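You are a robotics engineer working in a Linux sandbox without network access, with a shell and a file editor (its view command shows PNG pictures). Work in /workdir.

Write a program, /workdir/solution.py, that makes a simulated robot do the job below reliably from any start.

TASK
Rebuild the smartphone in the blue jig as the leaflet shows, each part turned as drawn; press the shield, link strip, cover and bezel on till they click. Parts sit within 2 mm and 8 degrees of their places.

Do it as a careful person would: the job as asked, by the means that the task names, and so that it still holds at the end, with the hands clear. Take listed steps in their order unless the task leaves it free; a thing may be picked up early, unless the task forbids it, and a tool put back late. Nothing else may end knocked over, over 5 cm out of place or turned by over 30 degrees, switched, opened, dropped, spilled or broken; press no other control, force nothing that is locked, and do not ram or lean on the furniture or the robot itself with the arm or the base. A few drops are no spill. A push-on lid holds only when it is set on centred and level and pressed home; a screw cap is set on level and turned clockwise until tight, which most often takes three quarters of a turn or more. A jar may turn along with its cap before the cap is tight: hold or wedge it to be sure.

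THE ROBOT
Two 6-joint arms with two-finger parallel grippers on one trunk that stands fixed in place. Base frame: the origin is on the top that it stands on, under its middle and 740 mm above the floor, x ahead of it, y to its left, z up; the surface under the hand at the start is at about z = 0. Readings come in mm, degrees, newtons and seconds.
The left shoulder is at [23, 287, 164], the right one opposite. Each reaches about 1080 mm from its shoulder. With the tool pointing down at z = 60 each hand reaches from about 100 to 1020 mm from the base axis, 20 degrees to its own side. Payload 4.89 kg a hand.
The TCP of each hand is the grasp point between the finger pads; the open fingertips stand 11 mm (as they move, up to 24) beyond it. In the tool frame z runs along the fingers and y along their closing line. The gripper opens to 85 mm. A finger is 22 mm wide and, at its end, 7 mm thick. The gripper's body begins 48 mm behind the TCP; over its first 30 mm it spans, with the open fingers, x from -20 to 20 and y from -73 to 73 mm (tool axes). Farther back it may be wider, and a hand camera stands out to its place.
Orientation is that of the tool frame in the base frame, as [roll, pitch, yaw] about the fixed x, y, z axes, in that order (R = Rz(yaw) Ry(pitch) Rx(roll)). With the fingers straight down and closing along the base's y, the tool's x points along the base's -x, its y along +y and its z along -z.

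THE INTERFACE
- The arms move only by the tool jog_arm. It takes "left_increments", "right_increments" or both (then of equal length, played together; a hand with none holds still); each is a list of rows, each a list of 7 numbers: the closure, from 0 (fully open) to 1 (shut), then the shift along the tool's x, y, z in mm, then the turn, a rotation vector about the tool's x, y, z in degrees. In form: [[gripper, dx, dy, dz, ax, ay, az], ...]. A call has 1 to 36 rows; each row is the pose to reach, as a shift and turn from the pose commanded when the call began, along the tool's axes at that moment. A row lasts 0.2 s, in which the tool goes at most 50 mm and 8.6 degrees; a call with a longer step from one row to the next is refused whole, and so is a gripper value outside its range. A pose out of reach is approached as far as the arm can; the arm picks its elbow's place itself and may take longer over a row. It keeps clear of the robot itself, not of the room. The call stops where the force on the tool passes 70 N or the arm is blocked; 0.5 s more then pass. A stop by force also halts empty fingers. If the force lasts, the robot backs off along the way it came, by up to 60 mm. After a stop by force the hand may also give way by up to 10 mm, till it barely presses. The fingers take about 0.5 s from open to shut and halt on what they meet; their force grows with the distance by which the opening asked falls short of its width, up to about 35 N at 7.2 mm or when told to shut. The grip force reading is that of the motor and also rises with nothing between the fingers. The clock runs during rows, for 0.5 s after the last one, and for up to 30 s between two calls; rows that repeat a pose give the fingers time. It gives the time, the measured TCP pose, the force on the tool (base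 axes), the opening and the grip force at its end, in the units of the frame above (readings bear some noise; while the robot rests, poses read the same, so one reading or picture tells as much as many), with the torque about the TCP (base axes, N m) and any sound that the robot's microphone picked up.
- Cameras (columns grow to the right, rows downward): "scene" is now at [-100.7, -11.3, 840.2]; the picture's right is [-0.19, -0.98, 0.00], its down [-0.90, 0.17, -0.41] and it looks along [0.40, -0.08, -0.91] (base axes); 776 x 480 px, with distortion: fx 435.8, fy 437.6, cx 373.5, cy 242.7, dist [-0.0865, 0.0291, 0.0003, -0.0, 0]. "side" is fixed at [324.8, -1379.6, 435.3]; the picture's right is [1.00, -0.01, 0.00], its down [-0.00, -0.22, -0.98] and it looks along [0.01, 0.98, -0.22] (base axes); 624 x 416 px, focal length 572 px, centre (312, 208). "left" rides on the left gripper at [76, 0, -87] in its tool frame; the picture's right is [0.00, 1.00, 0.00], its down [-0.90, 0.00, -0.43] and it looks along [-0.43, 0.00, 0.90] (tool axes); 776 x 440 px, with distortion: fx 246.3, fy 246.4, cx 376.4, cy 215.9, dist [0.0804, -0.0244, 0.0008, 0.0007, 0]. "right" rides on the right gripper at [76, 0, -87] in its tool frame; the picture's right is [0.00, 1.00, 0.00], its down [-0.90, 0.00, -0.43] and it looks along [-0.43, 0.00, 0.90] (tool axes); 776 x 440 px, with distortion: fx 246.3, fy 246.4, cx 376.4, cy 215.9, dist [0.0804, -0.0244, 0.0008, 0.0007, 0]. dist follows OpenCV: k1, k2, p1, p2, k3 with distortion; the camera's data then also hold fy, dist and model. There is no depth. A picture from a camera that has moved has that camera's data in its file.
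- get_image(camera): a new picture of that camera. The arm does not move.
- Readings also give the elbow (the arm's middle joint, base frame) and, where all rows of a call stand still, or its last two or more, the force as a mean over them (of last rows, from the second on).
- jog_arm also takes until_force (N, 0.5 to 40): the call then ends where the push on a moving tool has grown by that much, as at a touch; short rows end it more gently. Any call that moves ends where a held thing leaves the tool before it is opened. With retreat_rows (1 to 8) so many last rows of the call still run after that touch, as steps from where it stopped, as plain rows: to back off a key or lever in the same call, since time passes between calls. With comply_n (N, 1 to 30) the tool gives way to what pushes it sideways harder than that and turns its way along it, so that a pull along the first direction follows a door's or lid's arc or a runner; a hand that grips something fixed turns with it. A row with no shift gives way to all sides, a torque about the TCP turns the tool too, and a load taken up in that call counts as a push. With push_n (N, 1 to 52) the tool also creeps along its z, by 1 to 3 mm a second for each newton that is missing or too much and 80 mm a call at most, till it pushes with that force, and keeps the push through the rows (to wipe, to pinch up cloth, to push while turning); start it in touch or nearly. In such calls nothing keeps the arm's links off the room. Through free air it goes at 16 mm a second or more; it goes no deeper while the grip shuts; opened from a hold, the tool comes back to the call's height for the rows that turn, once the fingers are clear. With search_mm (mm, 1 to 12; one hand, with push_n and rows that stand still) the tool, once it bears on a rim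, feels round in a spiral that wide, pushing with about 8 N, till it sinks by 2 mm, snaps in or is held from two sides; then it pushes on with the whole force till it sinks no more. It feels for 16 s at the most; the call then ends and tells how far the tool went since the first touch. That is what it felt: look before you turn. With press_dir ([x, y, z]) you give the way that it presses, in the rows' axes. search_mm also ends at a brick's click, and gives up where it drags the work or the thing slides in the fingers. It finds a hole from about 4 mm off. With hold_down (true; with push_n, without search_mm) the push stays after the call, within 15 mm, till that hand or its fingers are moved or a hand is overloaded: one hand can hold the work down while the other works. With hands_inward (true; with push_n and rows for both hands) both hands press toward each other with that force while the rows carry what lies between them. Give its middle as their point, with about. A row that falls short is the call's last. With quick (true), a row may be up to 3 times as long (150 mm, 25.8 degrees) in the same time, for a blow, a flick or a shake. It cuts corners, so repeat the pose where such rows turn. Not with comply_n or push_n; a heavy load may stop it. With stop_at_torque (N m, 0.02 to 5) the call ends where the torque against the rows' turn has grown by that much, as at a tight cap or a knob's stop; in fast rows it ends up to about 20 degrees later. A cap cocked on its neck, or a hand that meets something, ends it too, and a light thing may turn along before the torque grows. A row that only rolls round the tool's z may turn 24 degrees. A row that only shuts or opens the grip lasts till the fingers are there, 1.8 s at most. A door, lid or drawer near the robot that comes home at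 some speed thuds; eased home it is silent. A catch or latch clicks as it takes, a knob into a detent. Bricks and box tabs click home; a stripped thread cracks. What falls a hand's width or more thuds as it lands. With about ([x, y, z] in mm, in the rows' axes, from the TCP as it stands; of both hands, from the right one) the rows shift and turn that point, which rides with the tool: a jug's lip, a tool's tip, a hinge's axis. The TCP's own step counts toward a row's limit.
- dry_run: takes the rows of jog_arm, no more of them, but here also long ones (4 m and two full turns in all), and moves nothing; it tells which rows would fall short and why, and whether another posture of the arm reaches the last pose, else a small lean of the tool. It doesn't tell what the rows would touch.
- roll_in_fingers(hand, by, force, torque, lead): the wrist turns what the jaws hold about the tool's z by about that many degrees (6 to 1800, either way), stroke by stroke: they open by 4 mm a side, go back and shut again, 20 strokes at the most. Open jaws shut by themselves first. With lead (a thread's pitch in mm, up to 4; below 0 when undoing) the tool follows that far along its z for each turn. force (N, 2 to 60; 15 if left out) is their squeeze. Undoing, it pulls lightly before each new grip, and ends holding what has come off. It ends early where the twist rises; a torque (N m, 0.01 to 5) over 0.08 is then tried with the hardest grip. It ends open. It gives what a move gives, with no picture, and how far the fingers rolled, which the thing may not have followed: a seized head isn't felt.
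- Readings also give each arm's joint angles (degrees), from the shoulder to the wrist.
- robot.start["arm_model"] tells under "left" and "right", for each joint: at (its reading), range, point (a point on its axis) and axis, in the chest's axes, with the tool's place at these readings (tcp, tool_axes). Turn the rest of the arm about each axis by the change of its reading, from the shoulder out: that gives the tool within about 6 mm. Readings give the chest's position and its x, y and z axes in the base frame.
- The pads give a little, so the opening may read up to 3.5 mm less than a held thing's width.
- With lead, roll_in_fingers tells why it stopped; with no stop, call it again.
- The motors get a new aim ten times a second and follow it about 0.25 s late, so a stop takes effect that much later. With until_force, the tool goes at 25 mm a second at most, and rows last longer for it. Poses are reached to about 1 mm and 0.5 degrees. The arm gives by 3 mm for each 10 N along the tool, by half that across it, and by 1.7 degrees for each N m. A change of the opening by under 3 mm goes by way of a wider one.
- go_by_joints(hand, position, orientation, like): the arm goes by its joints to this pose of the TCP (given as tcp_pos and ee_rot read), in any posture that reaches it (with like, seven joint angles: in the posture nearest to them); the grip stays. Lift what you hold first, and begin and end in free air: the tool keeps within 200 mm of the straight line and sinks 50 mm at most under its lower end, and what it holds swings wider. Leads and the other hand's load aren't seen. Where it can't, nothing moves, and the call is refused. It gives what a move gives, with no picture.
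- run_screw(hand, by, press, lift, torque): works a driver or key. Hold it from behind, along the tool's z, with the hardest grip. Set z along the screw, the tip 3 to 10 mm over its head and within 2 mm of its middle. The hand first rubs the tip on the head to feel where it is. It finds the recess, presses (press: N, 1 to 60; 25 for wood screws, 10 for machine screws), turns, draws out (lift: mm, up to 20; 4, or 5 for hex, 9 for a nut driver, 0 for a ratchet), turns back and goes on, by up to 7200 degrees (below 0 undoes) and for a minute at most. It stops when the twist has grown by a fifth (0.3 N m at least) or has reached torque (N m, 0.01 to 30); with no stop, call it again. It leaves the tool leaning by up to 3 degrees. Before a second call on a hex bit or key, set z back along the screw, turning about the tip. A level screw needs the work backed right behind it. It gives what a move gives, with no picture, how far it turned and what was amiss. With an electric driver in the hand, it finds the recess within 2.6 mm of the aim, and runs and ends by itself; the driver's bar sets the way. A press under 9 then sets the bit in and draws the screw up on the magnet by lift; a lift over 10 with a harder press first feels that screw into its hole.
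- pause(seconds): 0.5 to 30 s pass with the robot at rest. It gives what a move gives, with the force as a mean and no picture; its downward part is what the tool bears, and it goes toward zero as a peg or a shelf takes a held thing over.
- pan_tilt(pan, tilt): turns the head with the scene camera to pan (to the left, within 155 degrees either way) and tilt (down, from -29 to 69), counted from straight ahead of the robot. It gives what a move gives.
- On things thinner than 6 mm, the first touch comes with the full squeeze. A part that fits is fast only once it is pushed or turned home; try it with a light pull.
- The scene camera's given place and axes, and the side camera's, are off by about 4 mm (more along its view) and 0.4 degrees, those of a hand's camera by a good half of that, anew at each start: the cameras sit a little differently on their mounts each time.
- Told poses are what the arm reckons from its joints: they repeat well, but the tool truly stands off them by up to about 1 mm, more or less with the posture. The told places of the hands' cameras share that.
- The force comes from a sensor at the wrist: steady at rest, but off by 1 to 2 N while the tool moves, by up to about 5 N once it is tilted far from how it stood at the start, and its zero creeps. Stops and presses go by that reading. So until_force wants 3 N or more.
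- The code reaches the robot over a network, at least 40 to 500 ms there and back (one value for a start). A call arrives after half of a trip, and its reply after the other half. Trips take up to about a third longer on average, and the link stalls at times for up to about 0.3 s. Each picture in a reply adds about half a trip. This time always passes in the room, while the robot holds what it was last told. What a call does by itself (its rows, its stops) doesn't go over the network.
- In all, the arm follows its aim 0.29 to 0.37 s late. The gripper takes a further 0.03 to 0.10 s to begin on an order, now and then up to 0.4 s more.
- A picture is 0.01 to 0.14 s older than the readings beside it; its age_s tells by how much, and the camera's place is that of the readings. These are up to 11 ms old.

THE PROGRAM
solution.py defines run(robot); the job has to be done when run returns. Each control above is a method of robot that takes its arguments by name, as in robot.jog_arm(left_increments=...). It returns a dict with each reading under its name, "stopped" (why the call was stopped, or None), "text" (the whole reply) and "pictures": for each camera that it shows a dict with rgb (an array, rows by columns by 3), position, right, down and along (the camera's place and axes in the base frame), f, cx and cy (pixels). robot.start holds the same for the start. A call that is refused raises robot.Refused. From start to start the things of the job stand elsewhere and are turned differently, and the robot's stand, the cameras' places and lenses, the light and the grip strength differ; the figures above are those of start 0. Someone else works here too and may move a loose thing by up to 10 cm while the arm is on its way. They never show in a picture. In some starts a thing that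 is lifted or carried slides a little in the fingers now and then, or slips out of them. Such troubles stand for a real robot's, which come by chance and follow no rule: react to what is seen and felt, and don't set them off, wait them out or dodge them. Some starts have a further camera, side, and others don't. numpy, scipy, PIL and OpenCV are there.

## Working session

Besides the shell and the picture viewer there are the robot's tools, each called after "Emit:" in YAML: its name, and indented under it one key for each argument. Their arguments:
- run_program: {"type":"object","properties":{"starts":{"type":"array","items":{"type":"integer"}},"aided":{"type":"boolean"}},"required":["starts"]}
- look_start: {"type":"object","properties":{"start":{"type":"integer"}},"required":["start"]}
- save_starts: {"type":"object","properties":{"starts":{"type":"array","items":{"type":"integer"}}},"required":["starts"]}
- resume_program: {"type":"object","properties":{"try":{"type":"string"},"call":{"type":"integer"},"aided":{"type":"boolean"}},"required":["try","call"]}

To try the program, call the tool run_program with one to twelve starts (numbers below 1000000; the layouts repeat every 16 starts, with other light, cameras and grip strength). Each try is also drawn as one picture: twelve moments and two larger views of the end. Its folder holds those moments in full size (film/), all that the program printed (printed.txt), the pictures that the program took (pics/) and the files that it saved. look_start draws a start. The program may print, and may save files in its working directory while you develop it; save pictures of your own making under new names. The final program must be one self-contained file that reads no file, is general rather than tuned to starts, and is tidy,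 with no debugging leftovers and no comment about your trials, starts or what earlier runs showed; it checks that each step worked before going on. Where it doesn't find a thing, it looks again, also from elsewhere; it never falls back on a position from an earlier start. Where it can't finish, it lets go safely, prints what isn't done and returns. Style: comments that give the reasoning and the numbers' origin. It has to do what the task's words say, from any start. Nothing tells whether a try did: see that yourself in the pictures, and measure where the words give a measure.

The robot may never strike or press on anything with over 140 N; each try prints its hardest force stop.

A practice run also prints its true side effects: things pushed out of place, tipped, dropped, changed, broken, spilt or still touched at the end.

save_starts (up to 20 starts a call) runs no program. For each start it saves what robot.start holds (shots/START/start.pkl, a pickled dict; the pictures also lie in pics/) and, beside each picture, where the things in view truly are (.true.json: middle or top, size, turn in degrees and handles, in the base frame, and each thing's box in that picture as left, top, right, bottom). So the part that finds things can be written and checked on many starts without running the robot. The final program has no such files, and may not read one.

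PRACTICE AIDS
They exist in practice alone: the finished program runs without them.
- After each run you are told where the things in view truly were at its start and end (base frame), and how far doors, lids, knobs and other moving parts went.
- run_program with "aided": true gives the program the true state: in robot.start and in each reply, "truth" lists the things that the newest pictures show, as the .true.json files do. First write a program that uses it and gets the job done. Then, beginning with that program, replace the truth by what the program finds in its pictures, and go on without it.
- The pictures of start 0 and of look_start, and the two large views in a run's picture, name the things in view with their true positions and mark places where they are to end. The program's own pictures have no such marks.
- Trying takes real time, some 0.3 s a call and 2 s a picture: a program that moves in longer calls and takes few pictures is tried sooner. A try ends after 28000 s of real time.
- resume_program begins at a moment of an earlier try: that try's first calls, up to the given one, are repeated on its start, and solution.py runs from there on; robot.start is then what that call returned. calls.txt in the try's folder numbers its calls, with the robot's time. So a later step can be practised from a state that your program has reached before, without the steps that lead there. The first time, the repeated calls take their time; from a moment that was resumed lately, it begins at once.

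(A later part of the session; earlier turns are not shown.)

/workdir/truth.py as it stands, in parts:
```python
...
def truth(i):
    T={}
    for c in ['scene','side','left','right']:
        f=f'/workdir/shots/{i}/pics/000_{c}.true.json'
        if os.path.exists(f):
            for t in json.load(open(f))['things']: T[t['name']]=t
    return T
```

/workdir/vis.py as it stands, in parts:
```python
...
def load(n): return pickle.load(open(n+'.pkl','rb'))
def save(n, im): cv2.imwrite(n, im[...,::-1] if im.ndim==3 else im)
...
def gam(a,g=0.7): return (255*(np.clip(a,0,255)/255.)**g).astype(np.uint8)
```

```bash
cd /workdir; cat fit.py; cat vis.py; cat truth.py
```

```text
import numpy as np, cv2
from scipy.special import ndtr
from scipy.spatial.transform import Rotation as Rot

def rotv(v): return Rot.from_rotvec(v, degrees=True).as_matrix()
def pose(p, R=np.eye(3)):
    T = np.eye(4); T[:3, :3] = R; T[:3, 3] = p; return T
def flat(x, y, z, yaw): return pose([x, y, z], rotv([0, 0, yaw]))
def nudge(d): return pose(d[:3], rotv(d[3:]))
def apply(T, X): return np.asarray(X, float) @ T[:3, :3].T + T[:3, 3]
inv = np.linalg.inv
def yaw_of(T): return np.degrees(np.arctan2(T[1, 0], T[0, 0]))

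class View:
    _rays = {}
    def __init__(s, P, fix=np.eye(4)):
        s.rgb = P['rgb']; s.K = np.array([[P['f'], 0, P['cx']], [0, P.get('fy', P['f']), P['cy']], [0, 0, 1.]])
        s.dist = np.array(P.get('dist', np.zeros(5)), float)
        R = Rot.from_matrix(np.c_[P['right'], P['down'], P['along']]).as_matrix()
        s.told = pose(P['position'], R); s.T = s.told @ fix
        key = (s.K.tobytes(), s.dist.tobytes())
        if key not in View._rays:
            h, w = s.rgb.shape[:2]
            uv = np.stack(np.meshgrid(np.arange(w), np.arange(h)), -1).astype(float).reshape(-1, 1, 2)
            n = cv2.undistortPointsIter(uv, s.K, s.dist, None, None, (3, 20, 1e-9)).reshape(h, w, 2)
            View._rays[key] = (n * s.K[0, 0]).astype(np.float32)
        s.ideal = View._rays[key]
    def pixel(s, X):
        c = apply(inv(s.T), X); z = np.maximum(c[..., 2], 1e-3); x, y = c[..., 0] / z, c[..., 1] / z
        k1, k2, p1, p2, k3 = s.dist; r2 = x * x + y * y; g = 1 + r2 * (k1 + r2 * (k2 + r2 * k3))
        u = x * g + 2 * p1 * x * y + p2 * (r2 + 2 * x * x); v = y * g + p1 * (r2 + 2 * y * y) + 2 * p2 * x * y
        uv = np.stack([s.K[0, 0] * u + s.K[0, 2], s.K[1, 1] * v + s.K[1, 2]], -1)
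        uv[r2 > 3.2] = -1e4
        return uv
    def ortho(s, T, w, h, res, interp=cv2.INTER_CUBIC):
        nx, ny = int(round(w / res)), int(round(h / res))
        a, b = np.meshgrid((np.arange(nx) - (nx - 1) / 2) * res, -(np.arange(ny) - (ny - 1) / 2) * res)
        uv = s.pixel(apply(T, np.stack([a, b, 0 * a], -1))).astype(np.float32)
        return cv2.remap(s.rgb, uv[..., 0], uv[..., 1], interp)

def box(u, v, w, h, z0, z1, colour=None, r=0):
    if r:
        t = np.radians(np.arange(0, 91, 15 if 2 * r >= min(w, h) else 30))
        q = np.c_[w / 2 - r + r * np.cos(t), h / 2 - r + r * np.sin(t)]
        ring = np.vstack([q, (q * [-1, 1])[::-1], -q, (q * [1, -1])[::-1]])
    else:
        ring = np.array([[1, 1], [-1, 1], [-1, -1], [1, -1]]) * [w / 2, h / 2]
    ring = ring + [u, v]
    top = np.c_[ring, np.full(len(ring), z1)]
    faces = [(top, colour, False)]
    if z1 > z0: faces.insert(0, (np.vstack([top, np.c_[ring, np.full(len(ring), z0)]]), colour, True))
    return faces
def disc(u, v, d, z0, z1, colour=None): return box(u, v, d, d, z0, z1, colour, d / 2)

def depth_in(pts, xy):
    hull = cv2.convexHull(pts.astype(np.float32))[:, 0]
    e = np.roll(hull, -1, 0) - hull; l = np.hypot(*e.T); k = l > 1e-2
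    n = np.c_[-e[k, 1], e[k, 0]] / l[k, None]
    return (n @ xy.T - (n * hull[k]).sum(1)[:, None]).min(0)

def layers(faces, TC, xy, f, blur):
    """share of each face (row 0: background) in each pixel"""
    W = np.empty((len(faces) + 1, len(xy)), np.float32); rest = np.ones(len(xy), np.float32)
    for k in range(len(faces), 0, -1):
        c = apply(TC, faces[k - 1][0])
        a = ndtr(depth_in(f * c[:, :2] / c[:, 2:], xy) / blur)
        W[k] = rest * a; rest = rest * (1 - a)
    W[0] = rest
    return W

def fit(views, model, x0, steps, blurs=(1.6, 1.2, 0.9, 0.8, 0.8, 0.8), prior=None, show=None):
    """model(x) -> (faces, [pose per view])"""
    x = np.array(x0, float)
    for blur in blurs:
        H = np.zeros((len(x), len(x))); g = np.zeros(len(x)); outs = []; info = []
        base = model(x); moved = [model(x + np.eye(len(x))[i] * steps[i]) for i in range(len(x))]
        for j, v in enumerate(views):
            faces, T = base[0], base[1][j]
            uv = v.pixel(apply(T, np.vstack([f[0] for f in faces])))
            lo = np.maximum(np.floor(uv.min(0)) - 9, 0).astype(int); hi = np.minimum(np.ceil(uv.max(0)) + 10, v.rgb.shape[1::-1]).astype(int)
            if (hi - lo < 12).any(): continue
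            I = v.rgb[lo[1]:hi[1], lo[0]:hi[0]].astype(np.float32); h, w = I.shape[:2]
            if blur > 0.85: I = cv2.GaussianBlur(I, (0, 0), np.sqrt(blur ** 2 - 0.8 ** 2))
            xy = v.ideal[lo[1]:hi[1], lo[0]:hi[0]].reshape(-1, 2); I = I.reshape(-1, 3)
            C = inv(v.T); f = v.K[0, 0]
            W = layers(faces, C @ T, xy, f, blur)
            near = W[0] < 0.995
            A = W.astype(float)
            col = np.linalg.solve(A @ A.T + 0.3 * np.eye(len(A)), A @ I + 0.3 * np.array([I.mean(0)] * len(A)))
            res = I - A.T @ col
            local = np.repeat(col[:, None].astype(np.float32), len(xy), 1)
            for k in range(len(W)):
                pure = (W[k] > 0.98).astype(np.float32)
                if pure.sum() > 20:
                    s = cv2.GaussianBlur(np.c_[res * pure[:, None], pure].astype(np.float32).reshape(h, w, 4), (0, 0), 2.0).reshape(-1, 4)
                    local[k] += s[:, :3] / (s[:, 3:] + 0.003)
            edge = W.max(0) < 0.995
            L = local[:, edge]; We = W[:, edge]
            r = I[edge] - np.einsum('kn,knc->nc', We, L)
            J = np.array([np.einsum('kn,knc->nc', layers(m[0], C @ m[1][j], xy[edge], f, blur) - We, L) / steps[i] for i, m in enumerate(moved)], float)
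            e = np.linalg.norm(r, axis=1); wt = 1 / (1 + (e / max(2.5 * np.median(e), 8)) ** 2)
            H += np.einsum('inc,jnc,n->ij', J, J, wt); g += np.einsum('inc,nc,n->i', J, r, wt)
            info.append((np.sqrt((e ** 2).mean()), col))
            if show is not None: outs.append(np.hstack([I.reshape(h, w, 3), np.einsum('kn,knc->nc', W, local).reshape(h, w, 3)]))
        if prior is not None:
            P = 400 / np.array(prior, float) ** 2; H += np.diag(P); g += P * (x0 - x)
        x = x + np.linalg.solve(H + 1e-6 * np.eye(len(x)), g)
    if show is not None: show.extend(outs)
    return x, info, H
import numpy as np, cv2, pickle
def project(P, X):
    X = np.asarray(X, float) - np.asarray(P['position'])
    z = X @ np.asarray(P['along']); x = X @ np.asarray(P['right']) / z; y = X @ np.asarray(P['down']) / z
    k1, k2, p1, p2, k3 = P.get('dist', [0]*5)
    r2 = x*x + y*y; s = 1 + r2*(k1 + r2*(k2 + r2*k3))
    u = x*s + 2*p1*x*y + p2*(r2 + 2*x*x); v = y*s + p1*(r2 + 2*y*y) + 2*p2*x*y
    u = P['f']*u + P['cx']; v = P.get('fy', P['f'])*v + P['cy']
    bad = (z <= 1) | (r2 > 3.2)
    return np.stack([np.where(bad, -1e4, u), np.where(bad, -1e4, v)], -1)
def ray(P, uv):
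    K = np.array([[P['f'],0,P['cx']],[0,P.get('fy',P['f']),P['cy']],[0,0,1.]])
    n = cv2.undistortPointsIter(np.asarray(uv,float).reshape(-1,1,2), K, np.asarray(P.get('dist',[0]*5),float), None, None, (3,50,1e-9)).reshape(-1,2)
    return n[:,:1]*np.asarray(P['right']) + n[:,1:]*np.asarray(P['down']) + np.asarray(P['along'])
def hit(P, uv, z):
    d = ray(P, uv); o = np.asarray(P['position'])
    return o + d*((z-o[2])/d[:,2:3])
def plane(P, o, ex, ey, w, h, res, interp=cv2.INTER_CUBIC):
    "picture with ex to the right and ey up, centred on o"
    nx, ny = int(round(w/res)), int(round(h/res))
    a = (np.arange(nx)-(nx-1)/2)*res; b = -(np.arange(ny)-(ny-1)/2)*res
    X = np.asarray(o,float) + a[None,:,None]*np.asarray(ex) + b[:,None,None]*np.asarray(ey)
    uv = project(P, X).astype(np.float32)
    return cv2.remap(P['rgb'], uv[...,0], uv[...,1], interp)
def ortho(P, x, y, z, yaw, w, h, res):
    c, s = np.cos(np.radians(yaw)), np.sin(np.radians(yaw))
    return plane(P, [x,y,z], [c,s,0], [-s,c,0], w, h, res)
def load(n): return pickle.load(open(n+'.pkl','rb'))
def save(n, im): cv2.imwrite(n, im[...,::-1] if im.ndim==3 else im)
def grid(im, res, step=10, x0=0, y0=0, col=(255,255,0)):
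    im=np.ascontiguousarray(im).copy(); h,w=im.shape[:2]
    for a in range(-200,201,step):
        x=int(round((w-1)/2+(a-x0)/res)); y=int(round((h-1)/2-(a-y0)/res))
        if 0<=x<w: cv2.line(im,(x,0),(x,10),col,1); cv2.putText(im,str(a),(x-10,22),0,0.4,col,1)
        if 0<=y<h: cv2.line(im,(0,y),(10,y),col,1); cv2.putText(im,str(a),(12,y+4),0,0.4,col,1)
    return im
def gam(a,g=0.7): return (255*(np.clip(a,0,255)/255.)**g).astype(np.uint8)
import json, numpy as np, os
def truth(i):
    T={}
    for c in ['scene','side','left','right']:
        f=f'/workdir/shots/{i}/pics/000_{c}.true.json'
        if os.path.exists(f):
            for t in json.load(open(f))['things']: T[t['name']]=t
    return T
```

View /workdir/start0/pics/000_scene.png

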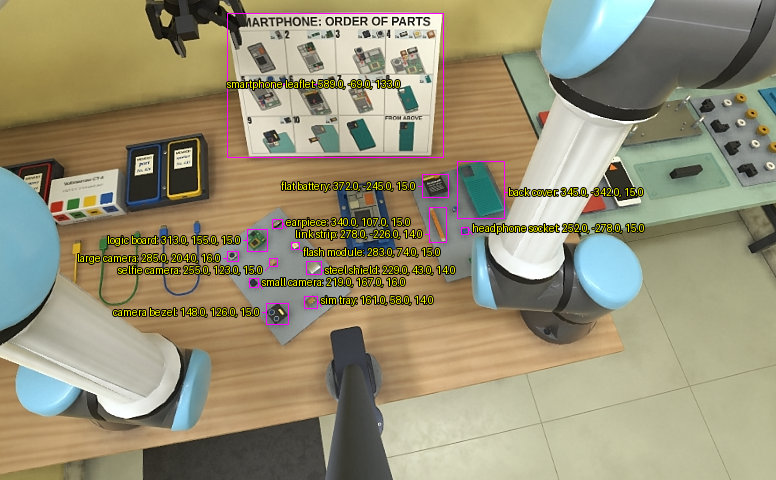

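```bash
cd /workdir; ls runs/007_start0 | tr '\n' ' '; ls tmp | tr '\n' ' '; python3 -c "
from truth import *
for k,t in truth(0).items(): print(k,t)
"; cat runs/007_start0/solution.py 2>/dev/null | tail -60
```

```text
back_cover_0.pkl back_cover_1.pkl back_cover_2.pkl back_cover_3.pkl back_cover_4.pkl calls.txt camera_bezel_0.pkl camera_bezel_1.pkl camera_bezel_2.pkl camera_bezel_3.pkl camera_bezel_4.pkl charging_board_0.pkl charging_board_1.pkl charging_board_2.pkl charging_board_3.pkl charging_board_4.pkl earpiece_0.pkl earpiece_1.pkl earpiece_2.pkl earpiece_3.pkl earpiece_4.pkl film film.png flash_module_0.pkl flash_module_1.pkl flash_module_2.pkl flash_module_3.pkl flash_module_4.pkl flat_battery_0.pkl flat_battery_1.pkl flat_battery_2.pkl flat_battery_3.pkl flat_battery_4.pkl headphone_socket_0.pkl headphone_socket_1.pkl headphone_socket_2.pkl headphone_socket_3.pkl headphone_socket_4.pkl j0.pkl j1.pkl j10.pkl j11.pkl j12.pkl j13.pkl j14.pkl j2.pkl j3.pkl j4.pkl j5.pkl j6.pkl j7.pkl j8.pkl j9.pkl large_camera_0.pkl large_camera_1.pkl large_camera_2.pkl large_camera_3.pkl large_camera_4.pkl link_strip_0.pkl link_strip_1.pkl link_strip_2.pkl link_strip_3.pkl link_strip_4.pkl logic_board_0.pkl logic_board_1.pkl logic_board_2.pkl logic_board_3.pkl logic_board_4.pkl loudspeaker_0.pkl loudspeaker_1.pkl loudspeaker_2.pkl loudspeaker_3.pkl loudspeaker_4.pkl pics printed.txt selfie_camera_0.pkl selfie_camera_1.pkl selfie_camera_2.pkl selfie_camera_3.pkl selfie_camera_4.pkl shut.pkl sim_tray_0.pkl sim_tray_1.pkl sim_tray_2.pkl sim_tray_3.pkl sim_tray_4.pkl small_camera_0.pkl small_camera_1.pkl small_camera_2.pkl small_camera_3.pkl small_camera_4.pkl solution.py steel_shield_0.pkl steel_shield_1.pkl steel_shield_2.pkl steel_shield_3.pkl steel_shield_4.pkl vibration_motor_0.pkl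 vibration_motor_1.pkl vibration_motor_2.pkl vibration_motor_3.pkl vibration_motor_4.pkl a.png b.png c.png cal.pkl m0.png m1.png m2.png m3.png pads.pkl panel1.png panel10.png panel11.png panel12.png panel2.png panel3.png panel4.png panel5.png panel6.png panel7.png panel8.png panel9.png truth.txt vv.pkl large camera {'name': 'large camera', 'centre': [285.0, 204.0, 16.0], 'size': [15.0, 15.0, 6.0], 'yaw': -56.0, 'tilt': 0, 'foot_top_z': [13.0, 19.0]}
small camera {'name': 'small camera', 'centre': [219.0, 167.0, 16.0], 'size': [13.0, 13.0, 6.0], 'yaw': -60.0, 'tilt': 0, 'foot_top_z': [13.0, 19.0]}
selfie camera {'name': 'selfie camera', 'centre': [255.0, 123.0, 15.0], 'size': [11.0, 11.0, 4.0], 'yaw': -56.0, 'tilt': 0, 'foot_top_z': [13.0, 17.0]}
flash module {'name': 'flash module', 'centre': [283.0, 74.0, 15.0], 'size': [11.0, 11.0, 4.0], 'yaw': -65.0, 'tilt': 0, 'foot_top_z': [13.0, 17.0]}
earpiece {'name': 'earpiece', 'centre': [340.0, 107.0, 15.0], 'size': [20.0, 10.0, 4.0], 'yaw': -59.0, 'tilt': 0, 'foot_top_z': [13.0, 17.0]}
loudspeaker {'name': 'loudspeaker', 'centre': [231.0, -352.0, 15.0], 'size': [30.0, 12.0, 5.0], 'yaw': -82.0, 'tilt': 0, 'foot_top_z': [13.0, 18.0]}
headphone socket {'name': 'headphone socket', 'centre': [252.0, -278.0, 15.0], 'size': [11.0, 13.0, 5.0], 'yaw': -88.0, 'tilt': 0, 'foot_top_z': [13.0, 18.0]}
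flat battery {'name': 'flat battery', 'centre': [372.0, -245.0, 15.0], 'size': [43.0, 47.0, 4.0], 'yaw': -81.0, 'tilt': 0, 'foot_top_z': [13.0, 17.0]}
charging board {'name': 'charging board', 'centre': [185.0, -291.0, 15.0], 'size': [41.0, 12.0, 4.0], 'yaw': -84.0, 'tilt': 0, 'foot_top_z': [13.0, 17.0]}
logic board {'name': 'logic board', 'centre': [313.0, 155.0, 15.0], 'size': [34.0, 36.0, 4.0], 'yaw': -56.0, 'tilt': 0, 'foot_top_z': [13.0, 17.0]}
sim tray {'name': 'sim tray', 'centre': [161.0, 58.0, 14.0], 'size': [22.0, 16.0, 3.0], 'yaw': -60.0, 'tilt': 0, 'foot_top_z': [12.0, 16.0]}
steel shield {'name': 'steel shield', 'centre': [229.0, 43.0, 14.0], 'size': [22.0, 18.0, 3.0], 'yaw': -60.0, 'tilt': 0, 'foot_top_z': [13.0, 16.0]}
link strip {'name': 'link strip', 'centre': [278.0, -226.0, 14.0], 'size': [8.0, 82.0, 2.0], 'yaw': -85.0, 'tilt': 0, 'foot_top_z': [13.0, 15.0]}
back cover {'name': 'back cover', 'centre': [345.0, -342.0, 15.0], 'size': [60.0, 132.0, 4.0], 'yaw': -85.0, 'tilt': 0, 'foot_top_z': [13.0, 17.0]}
camera bezel {'name': 'camera bezel', 'centre': [148.0, 126.0, 15.0], 'size': [30.0, 32.0, 4.0], 'yaw': -60.0, 'tilt': 0, 'foot_top_z': [13.0, 17.0]}
smartphone leaflet {'name': 'smartphone leaflet', 'centre': [589.0, -69.0, 133.0], 'size': [420.0, 193.0, 265.0], 'yaw': -100.0, 'tilt': 0, 'foot_top_z': [0.0, 265.0], 'box': [483, -43, 818, 196]}
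        aim = T
        for _ in range(7):
            swing = shifted(aim @ flat(yaw=1.0), (1.5, 1.5, 1.5))
            self.play(self.line(self.aim, swing) + [swing] + [aim] * 3)
            miss, miss_yaw = T[:3, 3] - self.T[:3, 3], wrap(yaw_of(T) - yaw_of(self.T))
            if np.abs(miss[:2]).max() <= near and abs(miss_yaw) <= near_yaw:
                break
            aim = shifted(aim @ flat(yaw=-0.7 * miss_yaw), 0.7 * miss)

    def open_to(self, width):
        self.grip = float(np.clip(1 - width / 85, 0, 1))
        self.play([self.aim])

    def touch(self, depth, force=3.0, step=0.7):
        """Go down by at most `depth`; True at a touch."""
        return bool(self.play(self.line(self.aim, raised(self.aim, -depth), step), until_force=force))

    def look(self):
        return View(self.robot.get_image(camera=self.side)["pictures"][self.side], self.mount, self.T.copy())

    def park(self):
        out = 1 if self.side == "left" else -1
        bearing = np.radians(150 * out)
        self.go(down(*(self.axis + 420 * np.array([np.cos(bearing), np.sin(bearing)])), 430, 150 * out), 430)
import pickle
def run(robot):
    L, R = Arm(robot, 'left'), Arm(robot, 'right')
    def keep(n, A=L):
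        p = robot.get_image(camera=A.side)['pictures'][A.side]
        pickle.dump(dict(P=p, T=A.T), open(n + '.pkl', 'wb'))
    R.park(); print(R.reply['right_joint angles'], R.reply['right_elbow'])
    L.go(down(400, 150, 400, 0), 400)
    L.go(down(327, -80, 150, 0))
    k = 0
    for h, shifts in ((0, ((-20, 0), (30, 0), (80, 0))), (90, ((35, -10), (-35, -10), (0, 40))), (140, ((-10, 0), (-50, 0), (-80, 30))), (-90, ((35, 10), (-35, 10), (0, -40))), (-150, ((-10, 0), (-50, 0), (-80, -30)))):
        for dx, dy in shifts:
            if h == 140: 
                L.go(down(327 + dx, -80 + dy, 58, 135), 58)
            elif h == -150:
                if dx == -10: L.go(down(327, -80, 58, -90))
                L.go(down(327 + dx, -80 + dy, 58, -100), 58)
            else: L.go(down(327 + dx, -80 + dy, 58, h), 58)
            keep(f'j{k}'); k += 1
        L.go(down(327, -80, 58, 0))
    L.open_to(0); L.go(down(315, -74, 55, 0)); L.touch(15); print('floor', L.T[2, 3] - 23.9); L.go(raised(L.aim, 25)); keep('shut'); L.open_to(85)
    for i in range(6):
        T = down(320 + 1.3 * i, -80 + 2.7 * i, 70, 3.3 * i); L.go(T); t0 = L.reply['t']; L.settle(T); print('settle', L.reply['t'] - t0, (L.T - T)[:3, 3].round(2), wrap(yaw_of(L.T) - yaw_of(T)).round(2))
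    T = {t['name']: t for t in robot.start['truth']}
    T['vibration motor'] = dict(centre=[306, -273, 15], yaw=-86)
    for name, t in T.items():
        if 'leaflet' in name: continue
        k = 0
        for dh, backs in ((0, (0, 76)), (-80, (0, 76)), (70, (60,))):
            h = t['yaw'] + 90 + dh
            for back in backs:
                c = np.array(t['centre'][:2]) + (76 - back) * np.array([np.cos(np.radians(h)), np.sin(np.radians(h))]) * 0.85
                try: L.go(down(*c, 45, h), 55)
                except Trouble as e: print(name, k, e); L.go(down(300, -80, 100, 0), 100)
                keep(name.replace(' ', '_') + f'_{k}'); k += 1
    robot.get_image(camera='scene'); robot.get_image(camera='side')
```

```bash
cd /workdir; cat > t8.py <<'E'
import pickle, numpy as np, cv2
from fit import *
from vis import save, load, gam
from truth import truth
cal=pickle.load(open('tmp/cal.pkl','rb')); print(cal)
E
python3 t8.py; python3 -c "
import cv2, numpy as np
ims=[cv2.imread(f'/workdir/tmp/panel{i}.png') for i in range(1,13)]
print([i.shape for i in ims])
ims=[cv2.resize(i,(480,int(480*i.shape[0]/i.shape[1]))) for i in ims]
h=min(i.shape[0] for i in ims)
cv2.imwrite('/workdir/tmp/a.png', np.vstack([np.hstack([i[:h] for i in ims[k:k+4]]) for k in (0,4,8)]))
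"
```

```text
(array([[ 0.99999571,  0.00183365,  0.00228368, -1.65019499],
       [-0.00182458,  0.99999046, -0.00396887, -0.4328064 ],
       [-0.00229094,  0.00396469,  0.99998952,  0.99700692],
       [ 0.        ,  0.        ,  0.        ,  1.        ]]), array([[-2.53072472e-03,  9.99996798e-01, -1.14997007e-07,
         3.26738748e+02],
       [-9.99996798e-01, -2.53072472e-03,  5.41277117e-08,
        -7.91044267e+01],
       [ 5.38365126e-08,  1.15133621e-07,  1.00000000e+00,
         2.30234385e+01],
       [ 0.00000000e+00,  0.00000000e+00,  0.00000000e+00,
         1.00000000e+00]]))
[(704, 800, 3), (704, 800, 3), (704, 800, 3), (704, 800, 3), (704, 800, 3), (704, 800, 3), (704, 800, 3), (704, 800, 3), (704, 800, 3), (704, 800, 3), (704, 800, 3), (704, 800, 3)]
```

View /workdir/tmp/a.png

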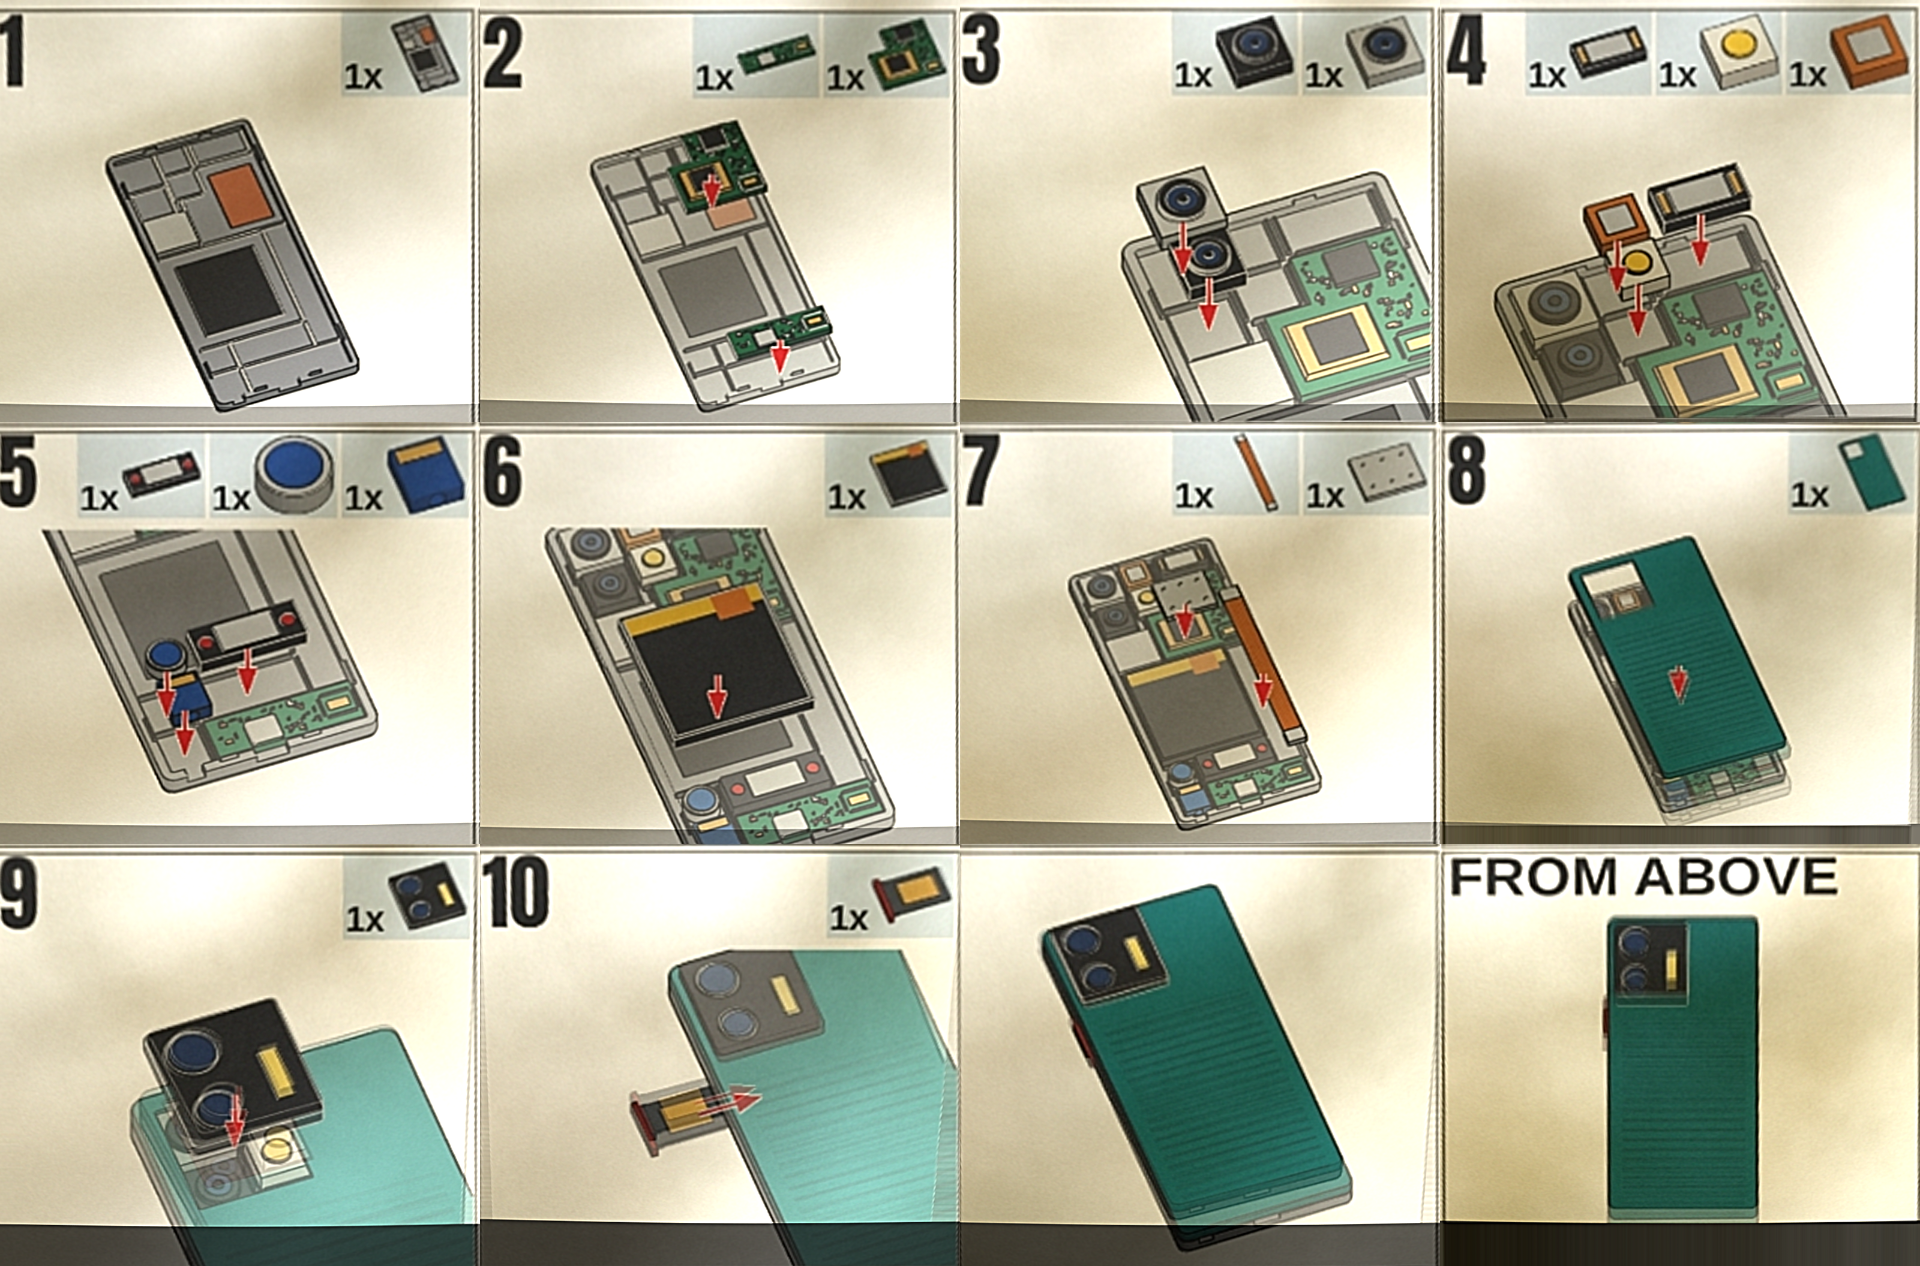

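```bash
cd /workdir; for f in t5.py t6.py t7.py; do echo "--- $f"; cat $f; done; cat runs/007_start0/printed.txt | head -40
```

```text
--- t5.py
from fit import *
from vis import load, save, gam
from scipy.optimize import least_squares
import pickle
D=[load(f'runs/003_start0/j{k}') for k in range(43)]
V=[View(d['P']) for d in D]
F0=flat(327.5,-78,25.5,-90)
pads={'dark':(-5.6,-11.5,32.8,36.6),'orange':(14.8,31.5,18,27.8)}
out=pickle.load(open('tmp/pads.pkl','rb'))
obs=[]
for k,o in out.items():
    for i,n in enumerate(pads):
        x,e=o[n]
        if e<25 and abs(x[4])<0.4:
            X=apply(F0,[pads[n][0]+x[0],pads[n][1]+x[1],0]); c=apply(inv(V[k].told),X); obs.append((k,i,c/np.linalg.norm(c)))
def res(x):
    fix=nudge(x[:6]); F=F0@nudge(x[6:12]); r=[]
    for k,i,d in obs:
        X=apply(F,[[-5.6,-11.5,0],[14.8+x[12],31.5+x[13],0]][i]); c=apply(inv(V[k].told@fix),X)
        r.append(np.cross(c,d))
    return np.r_[np.ravel(r),x[11]*100+14.5,x[9]*100,x[10]*100,x[6]*0,x[7]*0]
s=least_squares(res,np.zeros(14)); print(s.x.round(2)); r=s.fun[:-5].reshape(-1,3); print(np.sqrt((r**2).sum(1).mean()))
print([(o[0],round(float(np.linalg.norm(e)),2)) for o,e in zip(obs,r)])
pickle.dump((nudge(s.x[:6]),F0@nudge(s.x[6:12])),open('tmp/cal.pkl','wb'))
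for k in (0,5,12,30): print((inv(pose(D[k]['p'],D[k]['R']))@V[k].told)[:3].round(3).ravel())
fix=nudge(s.x[:6]);F=F0@nudge(s.x[6:12])
I=[View(D[k]['P'],fix).ortho(F,64,136,0.125).astype(float) for k in (3,8,13,18,23,28,33,37,1,6,11,16,21,26,0,5,10,20,25,30)]
from vis import grid
a=np.median(I,0); 
save('tmp/a.png',np.hstack([grid(gam(a+0.8*(a-cv2.GaussianBlur(a,(0,0),3))),0.125,5)]+[grid(gam(View(D[k]['P'],fix).ortho(F,64,136,0.125)),0.125,5) for k in (14,29)]))
--- t6.py
from fit import *
from vis import load, save, gam
import pickle
D=[load(f'runs/003_start0/j{k}') for k in range(43)]
fix,F=pickle.load(open('tmp/cal.pkl','rb'))
V=[View(d['P'],fix) for d in D]
pads=lambda x:box(-5.6,-11.5,32.6,36.55,0,0)+box(14.78,32.09,17.8,27.8,0,0)
Fs=[];VV=[]
for k,v in enumerate(V[:38]):
    x,info,H=fit([v],lambda x:(pads(x),[F@flat(x[0],x[1],0,x[2])]),[0]*3,[.05]*3,blurs=(1,.8,.8,.8))
    if info[0][0]<16: Fs.append(F@flat(x[0],x[1],0,x[2])); VV.append(v)
print(len(VV))
pickle.dump((VV,Fs),open('tmp/vv.pkl','wb'))
def edges(axis,c,lo,hi,sign):
    "edge near c, brightness step of given sign along +axis; returns (tan, pos) per view"
    o=[]
    for v,T in zip(VV,Fs):
        cam=apply(inv(T),v.T[:3,3]); tan=(c-cam[axis])/cam[2]
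        t=np.arange(-5,5,0.05)+c; s=np.linspace(lo,hi,20)
        X=np.zeros((20,len(t),3)); X[...,axis]=t; X[...,1-axis]=s[:,None]
        uv=v.pixel(apply(T,X)).astype(np.float32)
        if uv.min()<2 or uv[...,1].max()>436: continue
        p=cv2.remap(v.rgb.astype(np.float32),uv[...,0],uv[...,1],cv2.INTER_CUBIC).mean((0,2))
        if np.median(p)<45: continue
        o.append((tan,t,p))
    return o
ribs={'bat|right':(0,17,-30,5),'spk|right':(0,17,-46,-39),'mot|spk':(0,-15,-46,-39),'sock|chg':(0,-15,-61,-53),'bat|spk':(1,-36,-10,12),'bat|mot':(1,-36,-24,-18),'spk|chg':(1,-49.5,-10,12),'mot|sock':(1,-49,-24,-18),'|chg':(1,-49.5,20,25),
'bat|logic':(1,13,-5,13),'|logic':(1,13.3,19,25),'logic|flash':(1,38,-7,-1),'flash|selfie':(1,51,-7,-1),'logic|ear':(1,52,8,22),'flash|logic':(0,1.8,41,48),'selfie|ear':(0,2.8,54,61),'large|selfie':(0,-11,54,61),'small|flash':(0,-11.7,41,45),'small|large':(1,47,-24,-16),'ear|':(0,26,55,61)}
for n,(ax,c,lo,hi) in ribs.items():
    L=[]
    for tan,t,p in edges(ax,c,lo,hi,1):
        if abs(tan)<0.3: continue
        m=abs(t-c-np.sign(tan)*0.5)<2; i=np.argmin(np.where(m,p,999))
        a=i
        ha=(p[i]+np.median(p[max(0,i-60):max(1,i-40)]))/2; hb=(p[i]+np.median(p[min(i+40,len(p)-1):i+60]))/2
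        while a>0 and p[a]<ha: a-=1
        b=i
        while b<len(p)-1 and p[b]<hb: b+=1
        L.append((tan,t[a]+.025,t[b]-.025))
    L=np.array(L); P=L[L[:,0]>0]; N=L[L[:,0]<0]
    u0=np.median(P[:,1]) if len(P) else np.nan; u1=np.median(N[:,2]) if len(N) else np.nan
    h=np.median(np.r_[(P[:,2]-u1)/P[:,0],(N[:,1]-u0)/N[:,0]])
    print(f'{n:14s} lo {u0:6.2f} ({len(P)}, {P[:,1].std():.2f}) hi {u1:6.2f} ({len(N)}) h {h:.2f}')
--- t7.py
import pickle,numpy as np,cv2,sys,glob
im=np.full((800,1500,3),255,np.uint8)
for row,f in enumerate(sorted(glob.glob('runs/*/log.pkl'))[-2:]):
  L=pickle.load(open(f,'rb'))
  for j,(t,sc) in enumerate((('s',80),('m',35),('r',80))):
    P=np.array([l[2] for l in L if l[0]==t]); d=np.diff(P,axis=0)
    c=(250+500*j,200+400*row)
    for g in range(-5,6):
        if abs(g*sc)<200: cv2.line(im,(c[0]+g*sc,c[1]-190),(c[0]+g*sc,c[1]+190),(220,220,220)); cv2.line(im,(c[0]-190,c[1]+g*sc),(c[0]+190,c[1]+g*sc),(220,220,220))
    for e in d: cv2.circle(im,(int(c[0]+e[0]*sc+np.random.randn()),int(c[1]-e[1]*sc+np.random.randn())),3,(0,0,200),-1)
    print(t,np.sort(d[:,2]).round(1)[::2])
cv2.imwrite('tmp/a.png',im)
[-168.8, -11.1, 0.0, 87.6, 76.3, 89.9, -18.7] [141.8, -411.0, 581.0]
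floor 23.1
settle 12.599999999999994 [-0.1  0.   0.1] 0.1
settle 12.599999999999994 [ 0.2 -0.1  0.2] 0.0
settle 1.7999999999999972 [ 0.1  0.1 -0.2] -0.2
settle 12.699999999999989 [ 0.1 -0.6  0.1] 0.1
settle 10.800000000000011 [ 0.  -0.1  0. ] 0.0
settle 9.100000000000023 [-0.1 -0.1 -0.3] 0.0
```

```bash
cd /workdir; cat > t8.py <<'E'
import pickle, numpy as np, cv2
from fit import *
from vis import save, load, gam, grid
fix,F=pickle.load(open('tmp/cal.pkl','rb'))
ims=[cv2.resize(load(f'runs/007_start0/{n}')['P']['rgb'][::-1,::-1],None,fx=1.25,fy=1.25,interpolation=cv2.INTER_CUBIC) for n in ('j0','j3','j7','shut')]
save('tmp/a.png',gam(np.vstack([np.hstack(ims[:2]),np.hstack(ims[2:])])))
E
python3 t8.py
```

```text
(no output)
```

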